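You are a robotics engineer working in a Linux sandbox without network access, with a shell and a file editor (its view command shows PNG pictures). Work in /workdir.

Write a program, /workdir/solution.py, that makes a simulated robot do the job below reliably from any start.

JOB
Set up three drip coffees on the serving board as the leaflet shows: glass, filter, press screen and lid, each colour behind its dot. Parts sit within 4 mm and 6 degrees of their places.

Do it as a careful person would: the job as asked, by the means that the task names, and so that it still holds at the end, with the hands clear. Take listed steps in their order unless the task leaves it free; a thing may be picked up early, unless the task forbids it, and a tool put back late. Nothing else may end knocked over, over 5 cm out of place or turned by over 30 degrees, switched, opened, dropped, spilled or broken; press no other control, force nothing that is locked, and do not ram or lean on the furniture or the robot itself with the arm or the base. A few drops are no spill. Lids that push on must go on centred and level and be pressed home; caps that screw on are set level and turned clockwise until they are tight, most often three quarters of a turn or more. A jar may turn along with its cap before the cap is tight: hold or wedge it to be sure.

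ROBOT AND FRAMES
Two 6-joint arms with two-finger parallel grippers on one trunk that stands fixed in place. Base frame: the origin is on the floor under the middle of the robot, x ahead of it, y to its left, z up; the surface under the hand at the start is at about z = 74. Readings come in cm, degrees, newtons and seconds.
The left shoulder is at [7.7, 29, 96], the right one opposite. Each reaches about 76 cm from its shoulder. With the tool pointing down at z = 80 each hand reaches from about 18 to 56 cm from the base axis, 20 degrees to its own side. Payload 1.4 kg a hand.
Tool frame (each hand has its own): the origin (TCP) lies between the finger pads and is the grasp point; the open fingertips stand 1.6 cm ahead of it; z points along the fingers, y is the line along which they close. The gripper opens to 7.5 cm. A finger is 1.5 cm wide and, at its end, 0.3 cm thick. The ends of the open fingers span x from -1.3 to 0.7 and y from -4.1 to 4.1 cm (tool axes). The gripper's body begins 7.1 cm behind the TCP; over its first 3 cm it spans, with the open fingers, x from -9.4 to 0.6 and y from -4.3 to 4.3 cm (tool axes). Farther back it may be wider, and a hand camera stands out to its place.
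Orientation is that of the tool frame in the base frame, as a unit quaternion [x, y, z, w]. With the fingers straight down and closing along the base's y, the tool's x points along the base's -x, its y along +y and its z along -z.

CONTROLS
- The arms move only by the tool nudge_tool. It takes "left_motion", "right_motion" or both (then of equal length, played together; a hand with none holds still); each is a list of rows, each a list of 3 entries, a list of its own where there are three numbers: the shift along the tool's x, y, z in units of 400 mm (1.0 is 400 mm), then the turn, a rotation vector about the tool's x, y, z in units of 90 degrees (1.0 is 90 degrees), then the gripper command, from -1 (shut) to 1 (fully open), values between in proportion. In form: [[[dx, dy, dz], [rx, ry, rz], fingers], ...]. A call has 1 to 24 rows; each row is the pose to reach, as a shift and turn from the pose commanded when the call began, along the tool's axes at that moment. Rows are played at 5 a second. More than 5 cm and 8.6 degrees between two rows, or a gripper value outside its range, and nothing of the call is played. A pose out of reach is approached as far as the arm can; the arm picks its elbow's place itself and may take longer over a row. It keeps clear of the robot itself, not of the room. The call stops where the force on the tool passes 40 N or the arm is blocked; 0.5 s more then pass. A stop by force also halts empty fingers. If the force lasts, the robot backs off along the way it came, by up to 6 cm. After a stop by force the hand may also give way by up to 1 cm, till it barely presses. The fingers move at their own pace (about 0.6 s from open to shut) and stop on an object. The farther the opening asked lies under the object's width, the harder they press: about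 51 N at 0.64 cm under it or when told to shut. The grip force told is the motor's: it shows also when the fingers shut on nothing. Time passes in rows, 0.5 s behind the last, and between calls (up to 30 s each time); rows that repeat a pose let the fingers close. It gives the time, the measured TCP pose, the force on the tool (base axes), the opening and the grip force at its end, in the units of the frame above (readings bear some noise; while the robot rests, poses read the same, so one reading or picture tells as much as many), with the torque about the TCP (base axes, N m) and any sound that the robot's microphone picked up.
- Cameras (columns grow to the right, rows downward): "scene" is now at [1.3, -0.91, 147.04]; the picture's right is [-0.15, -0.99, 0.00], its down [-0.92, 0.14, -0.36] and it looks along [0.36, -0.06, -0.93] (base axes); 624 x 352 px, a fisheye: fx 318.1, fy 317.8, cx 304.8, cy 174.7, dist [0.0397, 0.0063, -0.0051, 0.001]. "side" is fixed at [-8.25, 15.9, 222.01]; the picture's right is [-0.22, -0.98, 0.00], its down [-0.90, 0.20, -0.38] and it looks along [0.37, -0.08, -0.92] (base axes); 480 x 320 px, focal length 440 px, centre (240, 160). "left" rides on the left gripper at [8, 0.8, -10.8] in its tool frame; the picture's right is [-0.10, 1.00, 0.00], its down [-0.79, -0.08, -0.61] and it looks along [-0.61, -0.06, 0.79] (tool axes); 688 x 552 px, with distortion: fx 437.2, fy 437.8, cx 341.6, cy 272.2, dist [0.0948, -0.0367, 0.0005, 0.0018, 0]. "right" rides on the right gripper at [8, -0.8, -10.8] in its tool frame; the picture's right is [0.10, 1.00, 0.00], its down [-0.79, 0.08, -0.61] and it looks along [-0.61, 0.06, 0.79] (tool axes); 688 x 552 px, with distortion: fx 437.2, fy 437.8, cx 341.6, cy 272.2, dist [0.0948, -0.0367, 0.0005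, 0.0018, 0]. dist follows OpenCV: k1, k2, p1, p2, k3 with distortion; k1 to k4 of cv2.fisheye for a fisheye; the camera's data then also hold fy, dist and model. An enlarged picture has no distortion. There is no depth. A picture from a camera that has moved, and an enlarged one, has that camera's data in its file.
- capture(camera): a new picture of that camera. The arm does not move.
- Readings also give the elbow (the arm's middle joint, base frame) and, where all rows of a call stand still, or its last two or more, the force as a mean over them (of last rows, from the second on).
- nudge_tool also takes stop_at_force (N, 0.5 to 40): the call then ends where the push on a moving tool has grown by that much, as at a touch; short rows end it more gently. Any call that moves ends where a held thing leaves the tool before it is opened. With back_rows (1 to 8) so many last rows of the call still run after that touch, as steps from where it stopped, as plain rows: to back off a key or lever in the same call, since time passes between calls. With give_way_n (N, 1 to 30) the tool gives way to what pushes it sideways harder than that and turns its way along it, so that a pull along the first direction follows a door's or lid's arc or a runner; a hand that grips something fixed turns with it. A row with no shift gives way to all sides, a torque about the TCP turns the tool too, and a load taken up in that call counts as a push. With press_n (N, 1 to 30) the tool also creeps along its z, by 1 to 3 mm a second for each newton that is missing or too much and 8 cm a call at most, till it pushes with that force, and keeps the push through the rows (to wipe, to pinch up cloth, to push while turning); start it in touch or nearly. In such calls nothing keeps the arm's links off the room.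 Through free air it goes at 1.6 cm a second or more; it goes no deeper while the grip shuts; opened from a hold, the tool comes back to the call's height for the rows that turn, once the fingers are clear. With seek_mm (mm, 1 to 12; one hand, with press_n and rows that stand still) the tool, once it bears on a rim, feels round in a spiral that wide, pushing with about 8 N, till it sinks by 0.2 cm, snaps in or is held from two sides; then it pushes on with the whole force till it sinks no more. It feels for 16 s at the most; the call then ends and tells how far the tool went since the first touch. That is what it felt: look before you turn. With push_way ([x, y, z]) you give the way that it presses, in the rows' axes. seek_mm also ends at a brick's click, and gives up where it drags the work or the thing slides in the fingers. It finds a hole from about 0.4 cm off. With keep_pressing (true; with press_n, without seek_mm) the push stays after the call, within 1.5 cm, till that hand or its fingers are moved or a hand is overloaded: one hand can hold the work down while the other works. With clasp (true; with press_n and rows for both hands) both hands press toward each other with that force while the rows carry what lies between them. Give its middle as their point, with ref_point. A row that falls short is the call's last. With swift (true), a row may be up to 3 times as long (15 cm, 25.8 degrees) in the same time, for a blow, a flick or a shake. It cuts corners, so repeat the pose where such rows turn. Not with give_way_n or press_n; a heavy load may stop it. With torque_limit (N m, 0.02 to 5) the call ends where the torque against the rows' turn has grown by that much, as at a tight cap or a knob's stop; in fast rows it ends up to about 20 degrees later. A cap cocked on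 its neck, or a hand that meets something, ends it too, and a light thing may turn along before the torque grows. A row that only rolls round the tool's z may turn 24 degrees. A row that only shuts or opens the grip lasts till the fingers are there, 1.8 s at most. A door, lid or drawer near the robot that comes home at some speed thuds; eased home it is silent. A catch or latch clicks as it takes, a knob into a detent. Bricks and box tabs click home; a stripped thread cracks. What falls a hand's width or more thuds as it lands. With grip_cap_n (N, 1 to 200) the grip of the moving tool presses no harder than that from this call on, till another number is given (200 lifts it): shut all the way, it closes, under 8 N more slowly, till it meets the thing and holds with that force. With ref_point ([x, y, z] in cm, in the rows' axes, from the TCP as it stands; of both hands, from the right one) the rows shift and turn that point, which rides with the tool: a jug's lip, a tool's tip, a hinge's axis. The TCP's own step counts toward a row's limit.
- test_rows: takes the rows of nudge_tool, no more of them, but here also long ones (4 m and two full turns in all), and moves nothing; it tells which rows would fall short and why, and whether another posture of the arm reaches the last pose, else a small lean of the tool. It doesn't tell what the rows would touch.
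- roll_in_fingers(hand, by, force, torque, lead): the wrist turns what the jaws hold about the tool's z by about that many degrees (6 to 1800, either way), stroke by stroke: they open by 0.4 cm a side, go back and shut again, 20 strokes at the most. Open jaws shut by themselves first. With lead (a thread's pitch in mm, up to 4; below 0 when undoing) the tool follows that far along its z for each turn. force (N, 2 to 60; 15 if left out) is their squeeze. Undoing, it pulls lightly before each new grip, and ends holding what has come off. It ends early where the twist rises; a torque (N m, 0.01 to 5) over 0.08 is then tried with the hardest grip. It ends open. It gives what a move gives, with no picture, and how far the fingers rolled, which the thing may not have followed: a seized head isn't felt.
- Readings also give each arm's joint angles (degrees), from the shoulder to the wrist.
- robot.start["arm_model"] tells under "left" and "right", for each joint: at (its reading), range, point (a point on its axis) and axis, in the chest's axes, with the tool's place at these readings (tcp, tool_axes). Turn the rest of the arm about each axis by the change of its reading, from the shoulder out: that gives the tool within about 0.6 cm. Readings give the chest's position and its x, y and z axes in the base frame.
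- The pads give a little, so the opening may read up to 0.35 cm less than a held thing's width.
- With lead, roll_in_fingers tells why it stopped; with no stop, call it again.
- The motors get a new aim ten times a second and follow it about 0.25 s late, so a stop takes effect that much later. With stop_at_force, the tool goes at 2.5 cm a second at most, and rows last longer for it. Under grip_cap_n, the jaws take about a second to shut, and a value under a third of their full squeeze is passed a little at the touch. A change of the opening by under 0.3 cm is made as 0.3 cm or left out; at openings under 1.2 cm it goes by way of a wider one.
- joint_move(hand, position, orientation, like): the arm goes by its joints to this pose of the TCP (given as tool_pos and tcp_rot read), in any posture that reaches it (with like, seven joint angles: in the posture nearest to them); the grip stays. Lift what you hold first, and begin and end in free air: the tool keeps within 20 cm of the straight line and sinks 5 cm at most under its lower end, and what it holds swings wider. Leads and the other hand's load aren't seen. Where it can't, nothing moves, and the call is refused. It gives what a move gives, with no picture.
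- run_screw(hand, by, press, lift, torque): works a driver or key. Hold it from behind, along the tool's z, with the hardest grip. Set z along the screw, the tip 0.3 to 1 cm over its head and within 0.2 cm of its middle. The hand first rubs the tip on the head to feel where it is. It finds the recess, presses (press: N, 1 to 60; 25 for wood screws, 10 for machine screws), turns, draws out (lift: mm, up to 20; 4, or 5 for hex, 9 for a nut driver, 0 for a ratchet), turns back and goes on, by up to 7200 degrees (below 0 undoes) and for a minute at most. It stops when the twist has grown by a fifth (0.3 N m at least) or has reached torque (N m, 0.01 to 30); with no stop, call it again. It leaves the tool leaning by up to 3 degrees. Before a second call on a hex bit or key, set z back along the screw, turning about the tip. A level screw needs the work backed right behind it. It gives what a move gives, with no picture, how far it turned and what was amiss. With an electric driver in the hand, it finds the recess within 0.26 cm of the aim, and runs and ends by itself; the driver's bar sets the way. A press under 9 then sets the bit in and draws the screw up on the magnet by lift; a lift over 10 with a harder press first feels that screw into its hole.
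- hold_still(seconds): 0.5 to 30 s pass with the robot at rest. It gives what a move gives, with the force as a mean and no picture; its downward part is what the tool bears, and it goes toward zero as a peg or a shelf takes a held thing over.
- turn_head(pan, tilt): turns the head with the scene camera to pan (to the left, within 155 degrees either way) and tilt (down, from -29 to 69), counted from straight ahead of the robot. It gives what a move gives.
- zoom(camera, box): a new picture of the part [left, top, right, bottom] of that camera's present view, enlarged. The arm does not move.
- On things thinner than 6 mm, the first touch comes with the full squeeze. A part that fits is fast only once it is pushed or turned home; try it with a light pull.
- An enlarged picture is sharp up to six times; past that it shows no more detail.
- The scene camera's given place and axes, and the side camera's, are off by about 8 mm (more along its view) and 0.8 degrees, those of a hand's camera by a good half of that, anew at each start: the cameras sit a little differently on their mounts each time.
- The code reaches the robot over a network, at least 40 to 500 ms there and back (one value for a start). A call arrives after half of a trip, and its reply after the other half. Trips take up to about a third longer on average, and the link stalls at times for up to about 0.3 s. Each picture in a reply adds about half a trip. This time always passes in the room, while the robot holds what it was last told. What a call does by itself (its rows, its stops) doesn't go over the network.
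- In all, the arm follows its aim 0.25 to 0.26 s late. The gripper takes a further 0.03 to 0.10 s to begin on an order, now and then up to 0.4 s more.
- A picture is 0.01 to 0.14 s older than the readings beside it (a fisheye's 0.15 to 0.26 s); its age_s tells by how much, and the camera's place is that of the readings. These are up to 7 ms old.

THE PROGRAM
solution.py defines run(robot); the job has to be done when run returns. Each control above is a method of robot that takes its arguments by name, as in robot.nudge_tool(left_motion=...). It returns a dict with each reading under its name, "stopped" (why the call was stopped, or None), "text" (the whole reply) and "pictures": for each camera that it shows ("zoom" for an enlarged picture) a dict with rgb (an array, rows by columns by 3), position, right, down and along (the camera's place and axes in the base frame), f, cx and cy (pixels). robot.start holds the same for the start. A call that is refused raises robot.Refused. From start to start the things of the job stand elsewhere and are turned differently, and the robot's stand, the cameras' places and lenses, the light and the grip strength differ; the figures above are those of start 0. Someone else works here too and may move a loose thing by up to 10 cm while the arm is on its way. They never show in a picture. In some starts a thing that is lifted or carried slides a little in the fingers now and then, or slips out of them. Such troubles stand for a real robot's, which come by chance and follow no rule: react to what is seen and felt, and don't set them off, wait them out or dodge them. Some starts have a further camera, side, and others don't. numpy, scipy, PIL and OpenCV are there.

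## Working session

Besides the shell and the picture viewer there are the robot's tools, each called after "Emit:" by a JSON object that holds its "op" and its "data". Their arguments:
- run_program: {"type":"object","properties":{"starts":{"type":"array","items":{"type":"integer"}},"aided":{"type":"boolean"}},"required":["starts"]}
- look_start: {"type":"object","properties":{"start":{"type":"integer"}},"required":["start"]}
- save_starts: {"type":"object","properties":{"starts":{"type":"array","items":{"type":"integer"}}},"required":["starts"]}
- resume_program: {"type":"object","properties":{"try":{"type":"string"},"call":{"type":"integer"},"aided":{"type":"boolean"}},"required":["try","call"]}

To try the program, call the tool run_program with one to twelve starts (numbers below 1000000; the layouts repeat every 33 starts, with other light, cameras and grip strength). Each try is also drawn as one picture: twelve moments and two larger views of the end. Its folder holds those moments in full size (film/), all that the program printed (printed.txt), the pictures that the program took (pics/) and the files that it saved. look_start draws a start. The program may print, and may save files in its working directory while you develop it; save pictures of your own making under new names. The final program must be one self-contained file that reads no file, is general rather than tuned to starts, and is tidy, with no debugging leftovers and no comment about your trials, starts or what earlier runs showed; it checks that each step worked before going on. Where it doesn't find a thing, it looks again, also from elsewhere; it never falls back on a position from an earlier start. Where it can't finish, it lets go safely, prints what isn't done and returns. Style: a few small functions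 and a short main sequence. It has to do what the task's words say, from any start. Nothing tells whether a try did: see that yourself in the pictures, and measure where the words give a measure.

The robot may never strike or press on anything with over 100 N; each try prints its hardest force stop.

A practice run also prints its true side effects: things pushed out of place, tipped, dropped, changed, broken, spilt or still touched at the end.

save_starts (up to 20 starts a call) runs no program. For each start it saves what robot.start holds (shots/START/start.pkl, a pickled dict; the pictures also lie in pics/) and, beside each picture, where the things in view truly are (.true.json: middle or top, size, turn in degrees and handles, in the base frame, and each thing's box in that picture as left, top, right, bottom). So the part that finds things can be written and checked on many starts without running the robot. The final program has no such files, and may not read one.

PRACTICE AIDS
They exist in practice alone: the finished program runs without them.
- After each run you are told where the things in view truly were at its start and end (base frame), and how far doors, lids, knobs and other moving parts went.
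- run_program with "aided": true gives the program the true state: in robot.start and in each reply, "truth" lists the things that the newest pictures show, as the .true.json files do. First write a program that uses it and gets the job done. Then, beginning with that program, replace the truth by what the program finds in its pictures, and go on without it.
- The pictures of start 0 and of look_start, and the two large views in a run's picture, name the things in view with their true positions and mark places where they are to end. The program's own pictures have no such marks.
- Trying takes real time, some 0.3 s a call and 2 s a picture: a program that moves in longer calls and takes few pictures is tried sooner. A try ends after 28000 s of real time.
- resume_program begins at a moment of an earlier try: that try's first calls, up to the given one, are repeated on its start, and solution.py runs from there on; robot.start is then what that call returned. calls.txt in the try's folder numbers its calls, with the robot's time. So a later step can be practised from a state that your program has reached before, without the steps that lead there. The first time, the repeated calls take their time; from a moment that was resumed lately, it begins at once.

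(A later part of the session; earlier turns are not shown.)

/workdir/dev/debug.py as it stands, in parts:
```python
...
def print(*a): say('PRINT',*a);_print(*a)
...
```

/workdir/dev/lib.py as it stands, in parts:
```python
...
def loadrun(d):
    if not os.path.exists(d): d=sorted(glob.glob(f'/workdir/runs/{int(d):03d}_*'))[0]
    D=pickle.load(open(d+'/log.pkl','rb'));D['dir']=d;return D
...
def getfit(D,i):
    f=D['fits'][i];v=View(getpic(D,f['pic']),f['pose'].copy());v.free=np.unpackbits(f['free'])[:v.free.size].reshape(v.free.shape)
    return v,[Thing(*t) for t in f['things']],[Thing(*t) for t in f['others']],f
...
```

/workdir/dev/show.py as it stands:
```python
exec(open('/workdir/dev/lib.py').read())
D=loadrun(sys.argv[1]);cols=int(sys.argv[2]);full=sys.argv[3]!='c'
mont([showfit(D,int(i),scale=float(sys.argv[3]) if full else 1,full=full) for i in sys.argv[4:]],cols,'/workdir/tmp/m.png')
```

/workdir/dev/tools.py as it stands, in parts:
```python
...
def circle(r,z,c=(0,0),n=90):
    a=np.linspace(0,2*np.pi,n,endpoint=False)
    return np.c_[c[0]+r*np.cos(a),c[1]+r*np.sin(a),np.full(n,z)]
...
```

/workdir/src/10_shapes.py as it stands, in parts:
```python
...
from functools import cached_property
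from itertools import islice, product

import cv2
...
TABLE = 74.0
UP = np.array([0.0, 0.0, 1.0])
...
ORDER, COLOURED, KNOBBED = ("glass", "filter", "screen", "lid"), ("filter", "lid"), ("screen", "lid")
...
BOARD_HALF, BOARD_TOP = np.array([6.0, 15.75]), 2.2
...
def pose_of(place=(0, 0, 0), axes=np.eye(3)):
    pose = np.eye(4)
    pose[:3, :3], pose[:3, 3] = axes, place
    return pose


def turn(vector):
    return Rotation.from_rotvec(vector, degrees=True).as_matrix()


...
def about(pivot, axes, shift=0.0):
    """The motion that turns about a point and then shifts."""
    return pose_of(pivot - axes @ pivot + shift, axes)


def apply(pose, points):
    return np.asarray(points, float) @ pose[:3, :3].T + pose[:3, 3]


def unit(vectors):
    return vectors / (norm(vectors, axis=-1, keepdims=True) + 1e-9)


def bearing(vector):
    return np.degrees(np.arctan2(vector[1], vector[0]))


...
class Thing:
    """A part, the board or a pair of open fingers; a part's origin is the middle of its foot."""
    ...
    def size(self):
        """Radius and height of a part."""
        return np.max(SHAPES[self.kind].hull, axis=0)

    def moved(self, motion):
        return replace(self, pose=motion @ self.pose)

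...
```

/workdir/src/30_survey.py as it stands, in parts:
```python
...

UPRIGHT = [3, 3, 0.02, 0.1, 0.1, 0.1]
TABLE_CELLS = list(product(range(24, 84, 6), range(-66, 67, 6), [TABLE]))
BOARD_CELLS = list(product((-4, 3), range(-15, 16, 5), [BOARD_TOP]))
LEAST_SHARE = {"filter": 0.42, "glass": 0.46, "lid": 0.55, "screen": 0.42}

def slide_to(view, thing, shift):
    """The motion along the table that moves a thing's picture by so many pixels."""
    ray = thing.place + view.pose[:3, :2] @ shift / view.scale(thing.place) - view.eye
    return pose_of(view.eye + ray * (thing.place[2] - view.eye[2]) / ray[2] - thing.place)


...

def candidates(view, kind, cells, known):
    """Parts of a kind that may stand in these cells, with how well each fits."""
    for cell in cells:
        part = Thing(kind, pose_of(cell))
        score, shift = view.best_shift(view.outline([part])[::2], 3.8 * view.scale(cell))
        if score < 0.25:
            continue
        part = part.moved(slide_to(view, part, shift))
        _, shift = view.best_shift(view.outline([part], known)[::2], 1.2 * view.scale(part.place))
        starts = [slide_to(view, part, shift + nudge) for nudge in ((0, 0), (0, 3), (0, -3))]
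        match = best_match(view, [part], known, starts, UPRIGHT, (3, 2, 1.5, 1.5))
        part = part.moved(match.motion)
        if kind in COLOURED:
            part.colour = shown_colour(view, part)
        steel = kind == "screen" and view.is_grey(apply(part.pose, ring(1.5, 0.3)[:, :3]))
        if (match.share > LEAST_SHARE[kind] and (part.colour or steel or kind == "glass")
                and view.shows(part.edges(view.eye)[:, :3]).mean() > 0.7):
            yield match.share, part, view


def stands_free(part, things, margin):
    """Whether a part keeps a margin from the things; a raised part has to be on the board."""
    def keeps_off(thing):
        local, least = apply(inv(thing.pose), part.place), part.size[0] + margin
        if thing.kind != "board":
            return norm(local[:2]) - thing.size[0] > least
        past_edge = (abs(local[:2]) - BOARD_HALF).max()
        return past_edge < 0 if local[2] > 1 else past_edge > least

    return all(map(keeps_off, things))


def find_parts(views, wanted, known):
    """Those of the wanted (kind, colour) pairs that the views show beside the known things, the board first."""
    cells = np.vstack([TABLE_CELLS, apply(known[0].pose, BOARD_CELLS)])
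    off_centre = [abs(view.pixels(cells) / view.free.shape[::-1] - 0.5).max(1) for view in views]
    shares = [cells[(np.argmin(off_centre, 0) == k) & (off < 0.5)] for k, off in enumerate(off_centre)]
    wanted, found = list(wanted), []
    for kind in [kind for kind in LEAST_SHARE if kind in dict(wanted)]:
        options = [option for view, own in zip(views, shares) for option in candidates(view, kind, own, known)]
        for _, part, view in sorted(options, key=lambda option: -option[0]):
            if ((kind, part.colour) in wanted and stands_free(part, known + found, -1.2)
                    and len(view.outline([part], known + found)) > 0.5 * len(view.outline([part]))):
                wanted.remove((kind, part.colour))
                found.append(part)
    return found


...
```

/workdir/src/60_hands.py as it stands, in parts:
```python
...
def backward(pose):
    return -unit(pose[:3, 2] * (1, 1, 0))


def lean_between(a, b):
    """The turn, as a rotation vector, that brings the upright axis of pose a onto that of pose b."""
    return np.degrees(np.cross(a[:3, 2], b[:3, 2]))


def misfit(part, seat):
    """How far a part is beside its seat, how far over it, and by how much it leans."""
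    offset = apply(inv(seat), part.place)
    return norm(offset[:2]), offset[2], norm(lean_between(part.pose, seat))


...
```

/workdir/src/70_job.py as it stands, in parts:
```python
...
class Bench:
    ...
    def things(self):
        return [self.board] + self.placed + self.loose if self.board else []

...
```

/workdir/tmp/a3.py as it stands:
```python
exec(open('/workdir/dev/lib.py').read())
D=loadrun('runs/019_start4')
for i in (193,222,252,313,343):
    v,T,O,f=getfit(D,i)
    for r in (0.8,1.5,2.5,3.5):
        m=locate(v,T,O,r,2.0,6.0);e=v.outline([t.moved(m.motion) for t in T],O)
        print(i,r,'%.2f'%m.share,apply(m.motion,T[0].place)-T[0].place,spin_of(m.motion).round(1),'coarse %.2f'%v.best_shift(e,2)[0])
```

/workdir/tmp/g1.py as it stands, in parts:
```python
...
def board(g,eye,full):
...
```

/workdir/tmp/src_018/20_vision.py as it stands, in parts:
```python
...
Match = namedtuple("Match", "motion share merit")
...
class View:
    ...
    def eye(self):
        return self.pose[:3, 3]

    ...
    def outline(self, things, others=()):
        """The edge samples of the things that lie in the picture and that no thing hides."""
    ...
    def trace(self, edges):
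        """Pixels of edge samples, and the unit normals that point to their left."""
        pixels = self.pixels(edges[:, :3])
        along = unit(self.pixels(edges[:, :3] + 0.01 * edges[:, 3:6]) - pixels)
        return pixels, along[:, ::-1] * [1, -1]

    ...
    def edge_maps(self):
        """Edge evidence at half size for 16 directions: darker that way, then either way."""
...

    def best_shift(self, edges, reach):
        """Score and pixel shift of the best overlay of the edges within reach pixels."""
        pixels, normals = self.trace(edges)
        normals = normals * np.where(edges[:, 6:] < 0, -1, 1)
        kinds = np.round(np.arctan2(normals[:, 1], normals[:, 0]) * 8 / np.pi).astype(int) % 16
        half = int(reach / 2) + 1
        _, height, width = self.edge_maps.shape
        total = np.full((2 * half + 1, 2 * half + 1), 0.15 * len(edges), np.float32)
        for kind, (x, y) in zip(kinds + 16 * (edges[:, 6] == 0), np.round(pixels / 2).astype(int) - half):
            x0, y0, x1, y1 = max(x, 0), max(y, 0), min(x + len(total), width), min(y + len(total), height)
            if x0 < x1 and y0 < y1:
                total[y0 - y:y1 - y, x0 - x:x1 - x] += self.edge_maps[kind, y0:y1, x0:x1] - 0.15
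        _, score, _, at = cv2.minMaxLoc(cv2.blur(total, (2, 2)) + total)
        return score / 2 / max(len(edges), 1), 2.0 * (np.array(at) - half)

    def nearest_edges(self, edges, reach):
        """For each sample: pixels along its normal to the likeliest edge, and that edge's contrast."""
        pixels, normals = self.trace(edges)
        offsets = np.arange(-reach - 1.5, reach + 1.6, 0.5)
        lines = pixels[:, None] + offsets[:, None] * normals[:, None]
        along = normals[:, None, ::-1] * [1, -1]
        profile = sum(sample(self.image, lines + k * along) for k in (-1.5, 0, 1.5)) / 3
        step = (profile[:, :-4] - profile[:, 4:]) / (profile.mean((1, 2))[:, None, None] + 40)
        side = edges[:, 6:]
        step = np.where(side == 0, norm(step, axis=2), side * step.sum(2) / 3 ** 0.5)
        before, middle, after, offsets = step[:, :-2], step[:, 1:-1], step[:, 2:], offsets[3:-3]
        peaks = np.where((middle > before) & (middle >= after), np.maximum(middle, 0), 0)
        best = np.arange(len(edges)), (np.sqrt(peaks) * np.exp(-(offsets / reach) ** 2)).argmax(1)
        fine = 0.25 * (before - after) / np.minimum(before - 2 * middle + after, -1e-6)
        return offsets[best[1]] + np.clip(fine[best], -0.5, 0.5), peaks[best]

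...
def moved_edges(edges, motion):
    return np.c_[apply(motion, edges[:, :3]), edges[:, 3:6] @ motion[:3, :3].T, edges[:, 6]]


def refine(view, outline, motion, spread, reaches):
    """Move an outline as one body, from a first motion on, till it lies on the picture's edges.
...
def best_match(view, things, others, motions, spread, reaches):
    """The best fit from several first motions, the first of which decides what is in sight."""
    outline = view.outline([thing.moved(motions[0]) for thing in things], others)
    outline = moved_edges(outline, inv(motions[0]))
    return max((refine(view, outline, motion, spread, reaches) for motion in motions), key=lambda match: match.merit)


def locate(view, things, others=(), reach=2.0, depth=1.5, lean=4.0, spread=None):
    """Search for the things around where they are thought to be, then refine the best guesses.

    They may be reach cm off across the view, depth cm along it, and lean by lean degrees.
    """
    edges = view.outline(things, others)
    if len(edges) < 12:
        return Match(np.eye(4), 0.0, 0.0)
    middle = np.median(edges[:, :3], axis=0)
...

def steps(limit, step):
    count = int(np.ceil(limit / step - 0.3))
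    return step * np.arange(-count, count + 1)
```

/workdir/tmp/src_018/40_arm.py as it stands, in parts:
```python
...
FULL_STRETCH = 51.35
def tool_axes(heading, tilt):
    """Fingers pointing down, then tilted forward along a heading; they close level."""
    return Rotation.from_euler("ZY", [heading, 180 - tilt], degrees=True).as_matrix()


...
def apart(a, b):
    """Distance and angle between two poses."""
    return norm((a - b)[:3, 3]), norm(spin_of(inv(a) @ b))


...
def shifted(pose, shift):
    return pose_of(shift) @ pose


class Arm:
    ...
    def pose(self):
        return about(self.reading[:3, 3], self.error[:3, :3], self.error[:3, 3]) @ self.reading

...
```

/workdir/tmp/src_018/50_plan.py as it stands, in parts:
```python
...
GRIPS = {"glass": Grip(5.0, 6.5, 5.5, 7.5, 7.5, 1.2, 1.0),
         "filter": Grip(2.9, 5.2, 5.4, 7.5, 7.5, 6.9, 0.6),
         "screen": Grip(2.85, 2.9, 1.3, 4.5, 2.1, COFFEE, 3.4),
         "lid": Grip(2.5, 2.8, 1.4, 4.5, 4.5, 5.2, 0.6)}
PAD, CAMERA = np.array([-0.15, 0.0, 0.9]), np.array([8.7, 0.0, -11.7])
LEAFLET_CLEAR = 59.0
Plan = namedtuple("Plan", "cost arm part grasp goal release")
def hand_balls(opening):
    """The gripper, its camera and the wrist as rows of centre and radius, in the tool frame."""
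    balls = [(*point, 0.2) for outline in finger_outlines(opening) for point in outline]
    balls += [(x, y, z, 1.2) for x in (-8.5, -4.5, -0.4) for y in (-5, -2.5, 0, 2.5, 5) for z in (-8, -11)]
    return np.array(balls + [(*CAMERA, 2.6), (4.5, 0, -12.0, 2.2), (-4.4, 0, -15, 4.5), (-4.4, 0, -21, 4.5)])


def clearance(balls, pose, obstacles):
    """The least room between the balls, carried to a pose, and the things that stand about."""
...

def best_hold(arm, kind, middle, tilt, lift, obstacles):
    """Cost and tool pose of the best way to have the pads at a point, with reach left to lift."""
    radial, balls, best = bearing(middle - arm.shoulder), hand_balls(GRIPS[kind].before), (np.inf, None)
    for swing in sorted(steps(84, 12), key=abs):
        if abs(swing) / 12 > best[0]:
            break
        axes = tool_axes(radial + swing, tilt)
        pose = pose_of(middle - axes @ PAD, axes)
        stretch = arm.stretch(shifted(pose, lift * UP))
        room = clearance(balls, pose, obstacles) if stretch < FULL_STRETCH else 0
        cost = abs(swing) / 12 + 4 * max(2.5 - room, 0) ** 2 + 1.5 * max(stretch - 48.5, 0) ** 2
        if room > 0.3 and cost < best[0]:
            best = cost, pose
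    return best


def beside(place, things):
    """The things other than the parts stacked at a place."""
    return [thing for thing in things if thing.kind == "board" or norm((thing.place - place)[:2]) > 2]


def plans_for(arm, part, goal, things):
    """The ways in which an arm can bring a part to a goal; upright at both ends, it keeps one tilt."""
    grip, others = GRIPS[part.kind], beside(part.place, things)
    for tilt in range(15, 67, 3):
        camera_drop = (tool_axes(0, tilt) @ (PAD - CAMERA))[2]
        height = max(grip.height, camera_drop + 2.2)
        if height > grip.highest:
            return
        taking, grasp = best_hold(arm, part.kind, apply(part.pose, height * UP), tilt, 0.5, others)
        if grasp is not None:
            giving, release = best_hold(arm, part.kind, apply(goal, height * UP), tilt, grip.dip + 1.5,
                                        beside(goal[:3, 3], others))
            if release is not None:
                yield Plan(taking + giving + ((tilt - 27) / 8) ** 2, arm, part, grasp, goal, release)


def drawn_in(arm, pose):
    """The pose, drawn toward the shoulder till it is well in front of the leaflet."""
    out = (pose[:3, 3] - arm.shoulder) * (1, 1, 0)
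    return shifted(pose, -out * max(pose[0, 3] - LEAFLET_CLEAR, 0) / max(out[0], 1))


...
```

```bash
cd /workdir; python3 - <<'E'
s=open('src/20_vision.py').read()
old=s[s.index("    def best_shift(self"):s.index("    def nearest_edges")]
new='''    def best_shifts(self, edges, reach):
        """Scores and pixel shifts of the best overlays of the edges within reach pixels, well apart."""
        pixels, normals = self.trace(edges)
        normals = normals * np.where(edges[:, 6:] < 0, -1, 1)
        kinds = np.round(np.arctan2(normals[:, 1], normals[:, 0]) * 8 / np.pi).astype(int) % 16
        half = int(reach / 2) + 1
        _, height, width = self.edge_maps.shape
        total = np.full((2 * half + 1, 2 * half + 1), 0.15 * len(edges), np.float32)
        for kind, (x, y) in zip(kinds + 16 * (edges[:, 6] == 0), np.round(pixels / 2).astype(int) - half):
            x0, y0, x1, y1 = max(x, 0), max(y, 0), min(x + len(total), width), min(y + len(total), height)
            if x0 < x1 and y0 < y1:
                total[y0 - y:y1 - y, x0 - x:x1 - x] += self.edge_maps[kind, y0:y1, x0:x1] - 0.15
        total += cv2.blur(total, (2, 2))
        while True:
            _, score, _, at = cv2.minMaxLoc(total)
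            yield score / 2 / max(len(edges), 1), 2.0 * (np.array(at) - half)
            cv2.circle(total, at, 12, 0, -1)

    def best_shift(self, edges, reach):
        return next(self.best_shifts(edges, reach))

'''
s=s.replace(old,new)
old=s[s.index("def locate("):s.index("def steps(")]
new='''def first_guesses(view, edges, reach, depth, lean):
    """Motions that lay the edges roughly over the picture's: the best ones, then some runners-up."""
    middle = np.median(edges[:, :3], axis=0)
    ray, scale = unit(middle - view.eye), view.scale(middle)
    level, ranks = unit(np.cross(ray, UP)), {8: [], 3: [], 2: []} if reach > 2 else {8: []}
    for far, pitch, roll in product(steps(depth, 0.5), steps(lean, 3.0), steps(min(lean, 6.0), 4.0)):
        motion = about(middle, turn(pitch * level + roll * ray), far * ray)
        overlays = view.best_shifts(moved_edges(edges[::len(edges) // 200 + 1], motion), reach * scale)
        for guesses, (score, shift) in zip(ranks.values(), overlays):
            aim = middle + view.pose[:3, :2] @ shift / scale
            swing = turn(np.degrees(np.cross(ray, unit(aim - view.eye))))
            guesses.append((score, about(view.eye, swing) @ motion))
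    return [motion for count, guesses in ranks.items() for _, motion in nlargest(count, guesses, key=itemgetter(0))]


def locate(view, things, others=(), reach=2.0, depth=1.5, lean=4.0, spread=None):
    """Search for the things around where they are thought to be, then refine the best guesses.

    They may be reach cm off across the view, depth cm along it, and lean by lean degrees.
    """
    edges = view.outline(things, others)
    if len(edges) < 12:
        return Match(np.eye(4), 0.0, 0.0)
    spread = spread or [max(reach, depth)] * 3 + [lean, lean, lean if things[-1].kind == "board" else 0.2]
    starts = first_guesses(view, edges, reach, depth, lean) + [np.eye(4)]
    match = best_match(view, things, others, starts, spread, (5, 3, 2))
    middle = np.median(edges[:, :3], axis=0)
    ray = unit(middle - view.eye)
    level = unit(np.cross(ray, UP))
    down = 3 * np.cross(ray, level) / view.scale(middle)
    for _ in range(3):
        pivot, last = apply(match.motion, middle), match
        hops = [about(pivot, turn(pitch * min(lean, 2.0) * level), far * ray + drop * down)
                for far, pitch, drop in product((0, -0.4, 0.4), (0, -1, 1), (0, -1, 1)) if abs(pitch) + abs(drop) < 2]
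        match = best_match(view, things, others, [hop @ match.motion for hop in hops], spread, (3, 2, 1.5))
        if match.merit < last.merit + 0.02:
            break
    return best_match(view, things, others, [match.motion], spread, (2, 1.5, 1.5))


'''
s=s.replace(old,new)
open('src/20_vision.py','w').write(s)
s=open('src/10_shapes.py').read()
s=s.replace("from itertools import islice, product\n","from heapq import nlargest\nfrom itertools import islice, product\nfrom operator import itemgetter\n")
open('src/10_shapes.py','w').write(s)
E
python3 tmp/a3.py | grep " 3.5 "
cat > tmp/a4.py <<'E'
# replay wide sights with extra camera errors
exec(open('/workdir/dev/lib.py').read())
from multiprocessing import Pool
def one(d):
    D=loadrun(d);rng=np.random.default_rng(1);R=[]
    for s in D['sights']:
        if s['reach']<3 or s['who']!='take':continue
        v,T,O,f=getfit(D,s['fit']);v.pose=inv(f['match'][0])@v.pose
        err=about(T[0].place,turn(rng.normal(0,[2,2,2.5])),rng.normal(0,[1,1,.6]));v.pose=err@v.pose
        m=locate(v,T,O,*f['a'],**f['k']);p=apply(T[0].pose,2.5*UP)
        R.append((d,s['fit'],T[0].kind,norm(apply(m.motion,p)-apply(err,p)),m.share,f['match'][1],norm(apply(err,p)-p)))
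    return R
R=sum(Pool(2).map(one,sorted(glob.glob(f'runs/{sys.argv[1]}_*'))),[])
for k in ORDER:
    r=[x for x in R if x[2]==k];print(k,len(r),'median %.2f'%np.median([x[3] for x in r]),[(x[0][5:],x[1],*np.round(x[3:],2).tolist()) for x in r if x[3]>0.6])
E
time python3 tmp/a4.py 018
```

```text
193 3.5 0.40 [ 2.15 -0.64  3.01] [ 0.8 -0.6 -0. ] coarse 0.72
222 3.5 0.41 [ 2.08 -0.47  3.03] [ 0.6 -0.8 -0. ] coarse 0.73
252 3.5 0.60 [-0.14  0.17 -0.37] [-0.2  0.6 -0. ] coarse 0.67
313 3.5 0.41 [ 2.13 -0.67  2.76] [ 1.1 -0.4  0. ] coarse 0.71
343 3.5 0.62 [-0.23  0.46 -0.33] [-0.2  0.6 -0. ] coarse 0.68
glass 36 median 0.00 []
filter 38 median 0.00 []
screen 39 median 0.00 [('018_start36', 163, 0.62, 0.42, 0.52, 0.31)]
lid 36 median 0.00 []
real	0m30.672s
user	0m59.276s
sys	0m0.260s
```

```bash
cd /workdir; cat > tmp/a5.py <<'E'
exec(open('/workdir/dev/lib.py').read())
D=loadrun('runs/019_start4')
for i in (193,313):
    v,T,O,f=getfit(D,i);e=v.outline(T,O);print(v.scale(T[0].place),len(e))
    G=first_guesses(v,e,3.5,2,6)
    out=moved_edges(v.outline([T[0].moved(G[0])],O),inv(G[0]));print(len(out))
    for g in G:
        m=refine(v,out,g,[3.5]*3+[6,6,.2],(5,3,2));print(v.pixels(apply(g,T[0].place))-v.pixels(T[0].place),'%.2f %.2f'%m[1:])
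E
python3 tmp/a5.py;  python3 dev/show.py runs/018_start36 3 c 163
```

```text
21.842150621491285 173
175
[-24.1   80.22] 0.40 0.38
[-24.17  80.3 ] 0.41 0.39
[-24.23  81.06] 0.40 0.38
[-23.97  80.53] 0.40 0.38
[-24.32  80.  ] 0.39 0.37
[-24.38  80.09] 0.40 0.39
[-24.03  80.13] 0.41 0.39
[-24.17  80.99] 0.38 0.36
[  6.53 -16.22] 0.40 0.37
[-24.12  77.71] 0.34 0.32
[  6.13 -13.35] 0.37 0.34
[11.49  2.25] 0.26 0.22
[13.51  3.09] 0.21 0.18
22.348812450105715 175
177
[-28.5   78.37] 0.36 0.34
[-26.22  78.66] 0.41 0.39
[-26.31  78.76] 0.36 0.34
[-28.59  78.48] 0.38 0.36
[-28.88  78.22] 0.37 0.36
[-28.42  78.25] 0.41 0.40
[-28.8  78.1] 0.39 0.37
[-28.63  79.22] 0.37 0.35
[  8.38 -16.54] 0.39 0.35
[-25.93  76.32] 0.38 0.36
[-28.38  76.93] 0.38 0.37
[6.11 3.15] 0.24 0.19
[ 23.62 -21.52] 0.19 0.17
```

```bash
cd /workdir; python3 - <<'E'
s=open('src/20_vision.py').read()
old=s[s.index("def first_guesses("):s.index("def locate(")]
new='''def first_guesses(view, edges, reach, depth, lean):
    """Motions that lay the edges roughly over the picture's, the best first, and few at any one spot."""
    middle = np.median(edges[:, :3], axis=0)
    ray, scale = unit(middle - view.eye), view.scale(middle)
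    level, guesses, chosen = unit(np.cross(ray, UP)), [], []
    for far, pitch, roll in product(steps(depth, 0.5), steps(lean, 3.0), steps(min(lean, 6.0), 4.0)):
        motion = about(middle, turn(pitch * level + roll * ray), far * ray)
        overlays = view.best_shifts(moved_edges(edges[::len(edges) // 200 + 1], motion), reach * scale)
        for score, shift in islice(overlays, max(int(reach), 1)):
            aim = middle + view.pose[:3, :2] @ shift / scale
            swing = turn(np.degrees(np.cross(ray, unit(aim - view.eye))))
            guesses.append((score, aim, about(view.eye, swing) @ motion))
    for _, aim, motion in sorted(guesses, key=lambda guess: -guess[0]):
        if len(chosen) < 16 and sum(norm(aim - other) < 2 for other, _ in chosen) < 8:
            chosen.append((aim, motion))
    return [motion for _, motion in chosen]


'''
s=s.replace(old,new)
open('src/20_vision.py','w').write(s)
s=open('src/10_shapes.py').read()
s=s.replace("from heapq import nlargest\n","").replace("from operator import itemgetter\n","")
open('src/10_shapes.py','w').write(s)
E
python3 tmp/a3.py | grep " 3.5 "; time python3 tmp/a4.py 018;  python3 tmp/a4.py 019; python3 tmp/a4.py 015
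```

```text
193 3.5 0.62 [-0.21  0.1  -0.31] [-0.4 -0.   0. ] coarse 0.68
222 3.5 0.60 [-0.26  0.31 -0.31] [-0.5 -0.  -0. ] coarse 0.68
252 3.5 0.60 [-0.14  0.17 -0.37] [-0.2  0.6 -0. ] coarse 0.67
313 3.5 0.60 [-0.22  0.18 -0.32] [-0.2  0.5  0. ] coarse 0.68
343 3.5 0.62 [-0.23  0.46 -0.33] [-0.2  0.6 -0. ] coarse 0.68
glass 36 median 0.00 []
filter 38 median 0.00 []
screen 39 median 0.00 [('018_start36', 163, 0.62, 0.42, 0.52, 0.31)]
lid 36 median 0.00 []
glass 30 median 0.00 []
filter 35 median 0.00 []
screen 48 median 0.01 [('019_start3', 267, 0.84, 0.51, 0.39, 1.26), ('019_start3', 360, 0.9, 0.4, 0.37, 1.78), ('019_start9', 192, 0.73, 0.42, 0.51, 0.31)]
lid 32 median 0.00 []
glass 24 median 0.00 []
filter 30 median 0.00 []
screen 27 median 0.00 []
lid 21 median 0.00 [('015_start5', 507, 0.61, 0.5, 0.51, 2.54)]
real	0m30.566s
user	0m59.170s
sys	0m0.196s
```

```bash
cd /workdir; cat dev/plansim.py; grep -h -B0 -A12 -E "TAKE.*tilt (4[5-9]|5|6)" runs/01[2-9]*/out.txt | grep -E "TAKE|PUT" | cut -c1-100 | paste - - | head -30; grep -c "PUT \[34" runs/01[2-9]*/out.txt | grep -v ":0"
```

```text
exec(open('/workdir/dev/lib.py').read())
import time,types
from multiprocessing import Pool
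BOARDS={2:(48.7,2),5:(53.7,7),30:(53.7,-3),12:None,15:(48.7,12),17:(53.7,7),31:(48.7,-8)}
def one(s):
    st=pickle.load(open(f'shots/{s}/start.pkl','rb'));B=Bench(types.SimpleNamespace(start=st));T=truth0(s)
    b=[c for n,c in T if n=='board']
    if b:b=b[0][:2]
    else:
        L=[c[1] for n,c in T if n in COLOURED[:1]+ORDER[:1]];R=[c[1] for n,c in T if n in ORDER[2:]];b=BOARDS.get(s) or (48.7,np.clip((min(L)+max(R))/2,-8,12))
    B.board=Thing('board',pose_of((*b,74)));B.colours=['red','yellow','blue'];o=f'{s:2d} {np.round(b)} ';rng=np.random.default_rng(s)
    for k in ORDER:
        P=[c for n,c in T if n==k];cols=list(rng.permutation(B.colours))
        B.loose+=[Thing(k,pose_of((c[0],c[1],74)),cols.pop() if k in COLOURED else '') for c in P]
    t=time.time()
    for k in ORDER:
        o+='| '
        while B.open_stations(k):
            p,stn=next(B.options(k),(None,None))
            if p is None:
                o+='NONE ';[B.stacks[i].append(B.next_part(i)) for i in B.open_stations(k)];break
            o+=f"{p.arm.name[0]}{'R' if stn is None else stn}:{np.degrees(np.arccos(-p.grasp[2,2])):.0f}({p.cost:.0f}) "
            B.loose.remove(p.part)
            if stn is None:B.loose.append(replace(p.part,pose=p.goal))
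            else:B.stacks[stn].append(B.next_part(stn))
    return o+' t%.0f'%(time.time()-t)
for o in Pool(2).imap(one,range(33)):print(o)
TAKE right lid red [ 36.19 -36.4   74.  ] tilt 45 head -12	PUT [49.98 12.64 87.23] head 44
TAKE left filter blue [65.34 31.   74.  ] tilt 48 head -11	PUT [ 49.25 -18.82  82.1 ] head -48
TAKE left filter blue [66.68 36.04 74.  ] tilt 48 head 6	PUT [ 49.92 -18.38  82.09] head -48
TAKE left filter blue [51.99 43.72 74.  ] tilt 51 head 5	PUT [ 54.14 -14.71  82.11] head -43
TAKE left filter blue [70.55 38.5  74.  ] tilt 45 head 8	TAKE left filter blue [61.67 37.04 74.  ] tilt 48 head 7
PUT [ 49.98 -17.26  82.09] head -47	TAKE left filter blue [65.34 31.   74.  ] tilt 48 head -11
PUT [ 49.24 -18.81  82.1 ] head -48	TAKE left filter blue [67.01 36.06 74.  ] tilt 48 head 6
PUT [ 50.28 -18.34  82.09] head -48	TAKE left filter blue [72.6  48.91 74.  ] tilt 54 head 16
PUT [54.61 -3.2  82.14] head -10	TAKE left filter blue [72.67 48.82 74.  ] tilt 54 head 16
PUT [54.61 -3.19 82.14] head -10	TAKE left filter blue [72.21 48.82 74.  ] tilt 54 head 16
PUT [34. 14. 74.] head -30	TAKE left filter blue [70.47 38.4  74.  ] tilt 45 head 7
TAKE left filter blue [76.64 36.09 74.  ] tilt 60 head 5	PUT [34.  0. 74.] head -47
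TAKE left filter blue [68.19 54.43 74.  ] tilt 48 head 21	PUT [54.78 -2.48 82.08] head -34
TAKE left filter blue [72.55 48.9  74.  ] tilt 54 head 16	PUT [54.56 -3.18 82.13] head -10
TAKE left filter blue [72.19 48.95 74.  ] tilt 54 head 16	PUT [54.56 -3.18 82.13] head -10
TAKE left filter blue [71.95 48.88 74.  ] tilt 54 head 16	PUT [54.56 -3.18 82.13] head -10
TAKE left filter blue [71.87 48.72 74.  ] tilt 51 head 16	PUT [34.  0. 74.] head -47
TAKE right lid red [ 41.26 -35.86  74.  ] tilt 45 head -9	PUT [49.86 12.61 87.31] head 44
TAKE left filter blue [66.28 35.51 74.  ] tilt 48 head 5	PUT [ 49.34 -18.78  82.1 ] head -48
TAKE left filter blue [72.57 48.92 74.  ] tilt 54 head 16	PUT [54.6  -3.14 82.09] head -10
TAKE left filter blue [72.41 49.05 74.  ] tilt 54 head 16	PUT [54.6  -3.14 82.09] head -10
TAKE left filter blue [72.34 49.11 74.  ] tilt 54 head 16	PUT [54.53 -3.15 82.1 ] head -10
TAKE left filter blue [72.2  49.03 74.  ] tilt 54 head 16	PUT [54.53 -3.15 82.1 ] head -10
TAKE left filter blue [72.34 49.11 74.  ] tilt 51 head 16	PUT [54.67 -3.15 82.1 ] head -10
TAKE left lid red [ 31.48 -33.89  74.  ] tilt 51 head -68	TAKE left filter blue [70.52 38.43 74.  ] tilt 45 head 7
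PUT [49.66 -7.9  82.13] head -5	
runs/012_start13/out.txt:1
runs/013_start5/out.txt:2
runs/013_start8/out.txt:1
runs/015_start13/out.txt:1
runs/015_start5/out.txt:2
runs/015_start9/out.txt:1
runs/016_start17/out.txt:1
runs/018_start25/out.txt:1
runs/019_start5/out.txt:1
runs/019_start9/out.txt:1
```

```bash
cd /workdir; python3 - <<'E'
s=open('src/30_survey.py').read()
s=s.replace('''UPRIGHT = [3, 3, 0.02, 0.1, 0.1, 0.1]
TABLE_CELLS = list(product(range(24, 84, 6), range(-66, 67, 6), [TABLE]))
BOARD_CELLS = list(product((-4, 3), range(-15, 16, 5), [BOARD_TOP]))
''','''UPRIGHT, LEANING = [3, 3, 0.02, 0.1, 0.1, 0.1], [3, 3, 0.1, 4, 4, 0.1]
''')
old=s[s.index("def candidates("):s.index("        _, shift = view.best_shift(view.outline([part], known)")]
new='''def resting_poses(kind, board):
    """A grid of ways to rest: on the table, on the board or, for a flat part, leaning on the board's edge."""
    poses = [pose_of((x, y, TABLE)) for x, y in product(range(24, 84, 6), range(-66, 67, 6))]
    poses += [board.pose @ pose_of((x, y, BOARD_TOP)) for x, y in product((-4, 3), range(-15, 16, 5))]
    for out in np.array([(1, 0, 0), (-1, 0, 0), (0, 1, 0), (0, -1, 0)]) if kind in KNOBBED else []:
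        along = np.cross(UP, out)
        foot = out * (abs(out[:2]) @ BOARD_HALF + 1.5) + UP * BOARD_TOP / 2
        poses += [board.pose @ pose_of(foot + along * far, turn(30 * along))
                  for far in steps(abs(along[:2]) @ BOARD_HALF, 5)]
    return np.array(poses)


def candidates(view, kind, poses, known):
    """Parts of a kind that may rest near these poses, with how well each fits."""
    for pose in poses:
        part, spread = Thing(kind, pose), UPRIGHT if pose[2, 2] > 0.99 else LEANING
        score, shift = view.best_shift(view.outline([part])[::2], 3.8 * view.scale(part.place))
        if score < 0.25:
            continue
        part = part.moved(slide_to(view, part, shift))
'''
s=s.replace(old,new).replace("starts, UPRIGHT, (3, 2, 1.5, 1.5))","starts, spread, (3, 2, 1.5, 1.5))")
old=s[s.index("def stands_free("):s.index("        for _, part, view in sorted(options")]
new='''def stands_free(part, things, margin):
    """Whether a part keeps a margin from the things; a raised part has to rest on the board or its edge."""
    def keeps_off(thing):
        local, least = apply(inv(thing.pose), part.place), part.size[0] + margin
        if thing.kind != "board":
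            return norm(local[:2]) - thing.size[0] > least
        past_edge = (abs(local[:2]) - BOARD_HALF).max()
        if local[2] < 0.5:
            return past_edge > least
        return 0.3 < past_edge < 2.8 if local[2] < 1.8 else past_edge < 0

    return all(map(keeps_off, things))


def find_parts(views, wanted, known):
    """Those of the wanted (kind, colour) pairs that the views show beside the known things, the board first."""
    wanted, found = list(wanted), []
    for kind in [kind for kind in LEAST_SHARE if kind in dict(wanted)]:
        poses, options = resting_poses(kind, known[0]), []
        off_centre = [abs(view.pixels(poses[:, :3, 3]) / view.free.shape[::-1] - 0.5).max(1) for view in views]
        for k, view in enumerate(views):
            options += candidates(view, kind, poses[(np.argmin(off_centre, 0) == k) & (off_centre[k] < 0.5)], known)
'''
s=s.replace(old,new)
open('src/30_survey.py','w').write(s)

s=open('src/50_plan.py').read()
old=s[s.index("def best_hold("):s.index("def beside(")]
new='''def best_hold(arm, part, height, tilt, lift, obstacles):
    """Cost and tool pose of the best way to have the pads round a part, with reach left to lift."""
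    middle, lean = apply(part.pose, height * UP), turn(lean_between(np.eye(4), part.pose))
    radial, balls, best = bearing(middle - arm.shoulder), hand_balls(GRIPS[part.kind].before), (np.inf, None)
    for swing in sorted(steps(84, 12), key=abs):
        if abs(swing) / 12 > best[0]:
            break
        axes = lean @ tool_axes(radial + swing, tilt)
        pose = pose_of(middle - axes @ PAD, axes)
        stretch = arm.stretch(shifted(pose, lift * UP))
        if stretch < FULL_STRETCH and apply(pose, CAMERA)[2] > TABLE + CAMERA_CLEAR - 0.2:
            room = clearance(balls, pose, obstacles)
            cost = abs(swing) / 12 + 4 * max(2.5 - room, 0) ** 2 + 1.5 * max(stretch - 48.5, 0) ** 2
            if room > 0.3 and cost < best[0]:
                best = cost, pose
    return best


'''
s=s.replace(old,new)
old=s[s.index("def plans_for("):s.index("def drawn_in(")]
new='''def plans_for(arm, part, goal, things):
    """The ways in which an arm can bring a part to a goal, holding it at one tilt to its axis.

    Over the board the tilt stays small enough for the hand camera to see the seat.
    """
    grip, others = GRIPS[part.kind], beside(part.place, things)
    for tilt in range(15, 43 if goal[2, 3] > TABLE + 0.5 else 67, 3):
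        camera_drop = (tool_axes(0, tilt) @ (PAD - CAMERA))[2]
        height = max(grip.height, camera_drop + CAMERA_CLEAR)
        if height > grip.highest:
            return
        taking, grasp = best_hold(arm, part, height, tilt, 0.5, others)
        if grasp is not None:
            giving, release = best_hold(arm, replace(part, pose=goal), height, tilt, grip.dip + 1.5,
                                        beside(goal[:3, 3], others))
            if release is not None:
                yield Plan(taking + giving + ((tilt - 27) / 8) ** 2, arm, part, grasp, goal, release)


'''
s=s.replace(old,new).replace("LEAFLET_CLEAR = 59.0","LEAFLET_CLEAR, CAMERA_CLEAR = 59.0, 2.2")
open('src/50_plan.py','w').write(s)

s=open('src/60_hands.py').read()
lb=s[s.index("def lean_between("):s.index("def misfit(")]
s=s.replace(lb,"").replace("return -unit(pose[:3, 2] * (1, 1, 0))","return unit(pose[:3, 0] * (1, 1, 0))")
open('src/60_hands.py','w').write(s)
s=open('src/10_shapes.py').read()
lb='''def lean_between(a, b):
    """The turn, as a rotation vector, that brings the upright axis of pose a onto that of pose b."""
    axis = np.cross(a[:3, 2], b[:3, 2])
    return unit(axis) * np.degrees(np.arctan2(norm(axis), a[:3, 2] @ b[:3, 2]))


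'''
s=s.replace("def bearing(vector):",lb+"def bearing(vector):")
open('src/10_shapes.py','w').write(s)
E
./build.sh; time python3 dev/plansim.py
```

```text
 0 [49.  2.] | l2:30(0) l1:27(0) l0:27(0) | l2:33(1) l1:27(0) l0:27(0) | l0:27(0) r1:30(0) r2:27(1) | r0:42(4) r1:30(0) r2:27(0)  t1
 1 [49.  2.] | r2:27(0) l1:27(0) l0:27(0) | l2:33(2) l1:27(0) l0:27(0) | l0:27(0) r1:30(0) r2:27(2) | r0:42(4) r1:30(0) r2:27(0)  t1
 2 [49.  2.] | l2:30(0) l1:27(0) l0:27(0) | l2:36(3) l1:27(0) l0:27(0) | l0:27(0) r1:30(0) r2:33(1) | r0:42(4) r1:30(0) r2:27(0)  t1
 3 [49.  2.] | r2:27(0) l1:27(0) l0:27(0) | l2:33(1) l1:27(0) l0:27(0) | l0:27(0) r1:30(0) r2:27(0) | r0:42(4) r1:30(0) r2:27(0)  t1
 4 [49.  2.] | r2:27(0) l1:27(0) l0:27(1) | l2:36(2) l1:27(0) l0:27(0) | l0:27(0) r1:30(0) r2:27(0) | r0:42(4) r1:36(1) r2:27(0)  t1
 5 [54.  7.] | r2:27(0) l1:27(0) l0:30(0) | l2:36(1) l1:27(0) lR:54(13) l0:27(0) | l0:36(3) l1:42(4) r2:33(1) | r1:42(4) r2:30(0) rR:36(1) l0:27(0)  t1
 6 [49. -3.] | r2:27(0) l1:27(0) l0:27(0) | l2:39(4) l1:27(0) l0:27(0) | l0:27(0) r1:27(0) r2:33(1) | r0:36(1) r1:27(0) r2:27(0)  t1
 7 [49.  2.] | l2:30(0) l1:27(0) l0:27(0) | l2:33(3) l1:27(0) l0:27(0) | l0:30(0) r1:30(0) r2:24(2) | r0:42(4) r1:30(0) r2:27(0)  t1
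 8 [49.  2.] | r2:27(0) l1:27(0) l0:27(0) | l1:27(0) l0:27(0) l2:42(9) | l0:33(1) r1:30(0) r2:27(0) | r0:42(4) r1:30(0) r2:27(0)  t1
 9 [49. -8.] | r2:27(0) l1:30(0) l0:30(0) | r2:42(9) l1:30(2) l0:27(0) | r0:30(0) r1:27(0) r2:27(0) | r0:30(0) r1:27(0) r2:27(0)  t1
10 [49. -8.] | r2:27(0) l1:30(0) l0:27(1) | l1:36(2) l0:27(0) lR:27(0) r2:27(0) | r0:30(0) r1:27(0) r2:30(5) | r0:30(0) r1:36(2) r2:27(0)  t1
11 [49.  2.] | l2:30(2) l1:30(3) l0:27(0) | l2:33(1) l1:27(0) l0:27(0) | l0:27(0) r1:30(0) r2:27(0) | r0:42(4) r1:30(0) r2:27(0)  t1
12 [49.  2.] | l2:30(0) l1:27(0) l0:27(0) | l2:33(1) l1:24(0) l0:27(0) | r0:42(4) r1:30(0) r2:27(0) | r0:42(4) r1:33(1) r2:27(0)  t1
13 [49. -5.] | r2:30(1) l1:27(0) l0:27(3) | l2:42(5) l1:30(0) l0:27(0) | r0:33(1) r1:27(0) r2:24(0) | r0:39(2) r1:27(0) r2:27(0)  t1
14 [49. -8.] | r2:27(0) l1:30(0) l0:27(0) | l1:33(1) l0:33(2) lR:27(0) r2:27(0) | r0:30(0) r1:27(0) r2:27(0) | r0:30(0) r1:27(0) r2:36(1)  t1
15 [49. 12.] | l2:27(0) l1:27(0) l0:27(0) | l2:27(0) l1:27(0) l0:27(0) | l0:27(0) r1:42(4) r2:30(0) | r1:42(5) r2:27(0) rR:27(0) l0:27(0)  t1
16 [49. -8.] | r2:27(0) l1:30(0) l0:27(0) | r2:42(4) l1:36(1) l0:36(1) | r0:30(0) r1:27(0) r2:24(13) | r0:30(0) r1:27(0) r2:27(0)  t1
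17 [54.  7.] | r2:27(0) l1:27(0) l0:27(0) | l2:36(1) l0:42(5) lR:48(8) l1:27(2) | l0:27(0) l1:36(3) r2:30(0) | r1:42(4) r2:36(2) rR:30(0) l0:27(0)  t1
18 [49.  2.] | l2:30(0) l1:24(0) l0:27(3) | l2:33(1) l1:27(0) l0:27(0) | l0:27(1) r1:30(0) r2:27(0) | r0:42(4) r1:42(5) r2:27(0)  t1
19 [49.  2.] | r2:27(0) l1:27(0) l0:27(0) | l2:33(1) l1:27(0) l0:27(0) | l0:27(0) r1:30(0) r2:27(0) | r0:42(4) r1:30(0) r2:27(0)  t1
20 [49.  2.] | r2:30(0) l1:27(0) l0:30(0) | l2:33(1) l1:33(1) l0:27(0) | l0:27(0) r1:30(0) r2:21(2) | r0:42(4) r1:30(0) r2:27(0)  t1
21 [49.  2.] | r2:27(0) l1:27(0) l0:27(0) | l2:33(1) l1:30(0) l0:27(0) | l0:30(2) r1:30(0) r2:27(0) | r0:42(4) r1:30(0) r2:27(0)  t1
22 [49.  2.] | r2:27(0) l1:27(0) l0:27(0) | l2:33(1) l1:39(2) l0:27(0) | l0:27(0) r1:30(0) r2:27(0) | r0:42(4) r1:30(0) r2:27(0)  t1
23 [49. -0.] | r2:27(0) l1:27(0) l0:27(0) | l2:36(2) l1:27(0) l0:27(0) | l0:27(0) r1:27(0) r2:27(4) | r0:39(2) r1:27(0) r2:27(0)  t1
24 [49.  2.] | r2:27(0) l1:24(0) l0:27(1) | l2:33(1) l1:27(0) l0:42(4) | l0:27(0) r1:30(0) r2:27(0) | r0:42(4) r1:30(0) r2:27(0)  t1
25 [54. -3.] | r2:39(2) l1:33(1) l0:27(0) | l1:33(3) l0:27(0) lR:27(0) r2:27(0) | l0:30(0) r1:33(1) r2:36(5) | r0:42(4) r1:30(1) r2:27(0)  t1
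26 [49.  2.] | l2:30(0) l1:27(0) l0:27(0) | l2:33(1) l1:27(0) l0:27(0) | l0:27(0) r1:30(0) r2:27(0) | r0:42(4) r1:30(0) r2:27(0)  t1
27 [54. -3.] | r2:27(0) l1:33(1) l0:27(0) | l1:33(3) l0:27(0) lR:27(0) r2:27(0) | r0:42(4) r1:33(1) r2:27(0) | r1:30(1) r0:42(12) r2:27(0)  t1
28 [49.  2.] | l2:30(0) l1:27(0) l0:27(0) | l2:33(1) l1:30(0) l0:33(1) | l0:33(2) r1:30(0) r2:27(0) | r0:42(4) r1:30(0) r2:27(0)  t1
29 [49. -4.] | r2:27(0) l1:27(0) l0:27(0) | l2:42(4) l1:27(0) l0:27(0) | r0:36(1) r1:27(0) r2:33(1) | r0:33(1) r1:27(0) r2:27(0)  t1
30 [54. -3.] | r2:27(0) l1:33(1) l0:27(0) | l1:33(1) l0:27(0) lR:27(0) r2:27(0) | r0:42(4) r1:33(1) r2:27(0) | r0:42(4) r1:30(1) r2:33(1)  t1
31 [49. -8.] | r2:27(0) l1:30(0) l0:27(0) | l1:33(1) l0:27(0) lR:27(0) r2:27(0) | r0:30(0) r1:27(0) r2:27(0) | r1:27(0) r2:27(0) rR:48(8) l0:27(0)  t1
32 [49.  2.] | r2:30(0) l1:27(0) l0:27(0) | l2:33(3) l1:27(0) l0:27(0) | l0:27(0) r1:30(0) r2:36(6) | r0:42(4) r1:30(0) r2:27(0)  t1
real	0m13.616s
user	0m26.698s
sys	0m0.117s
```

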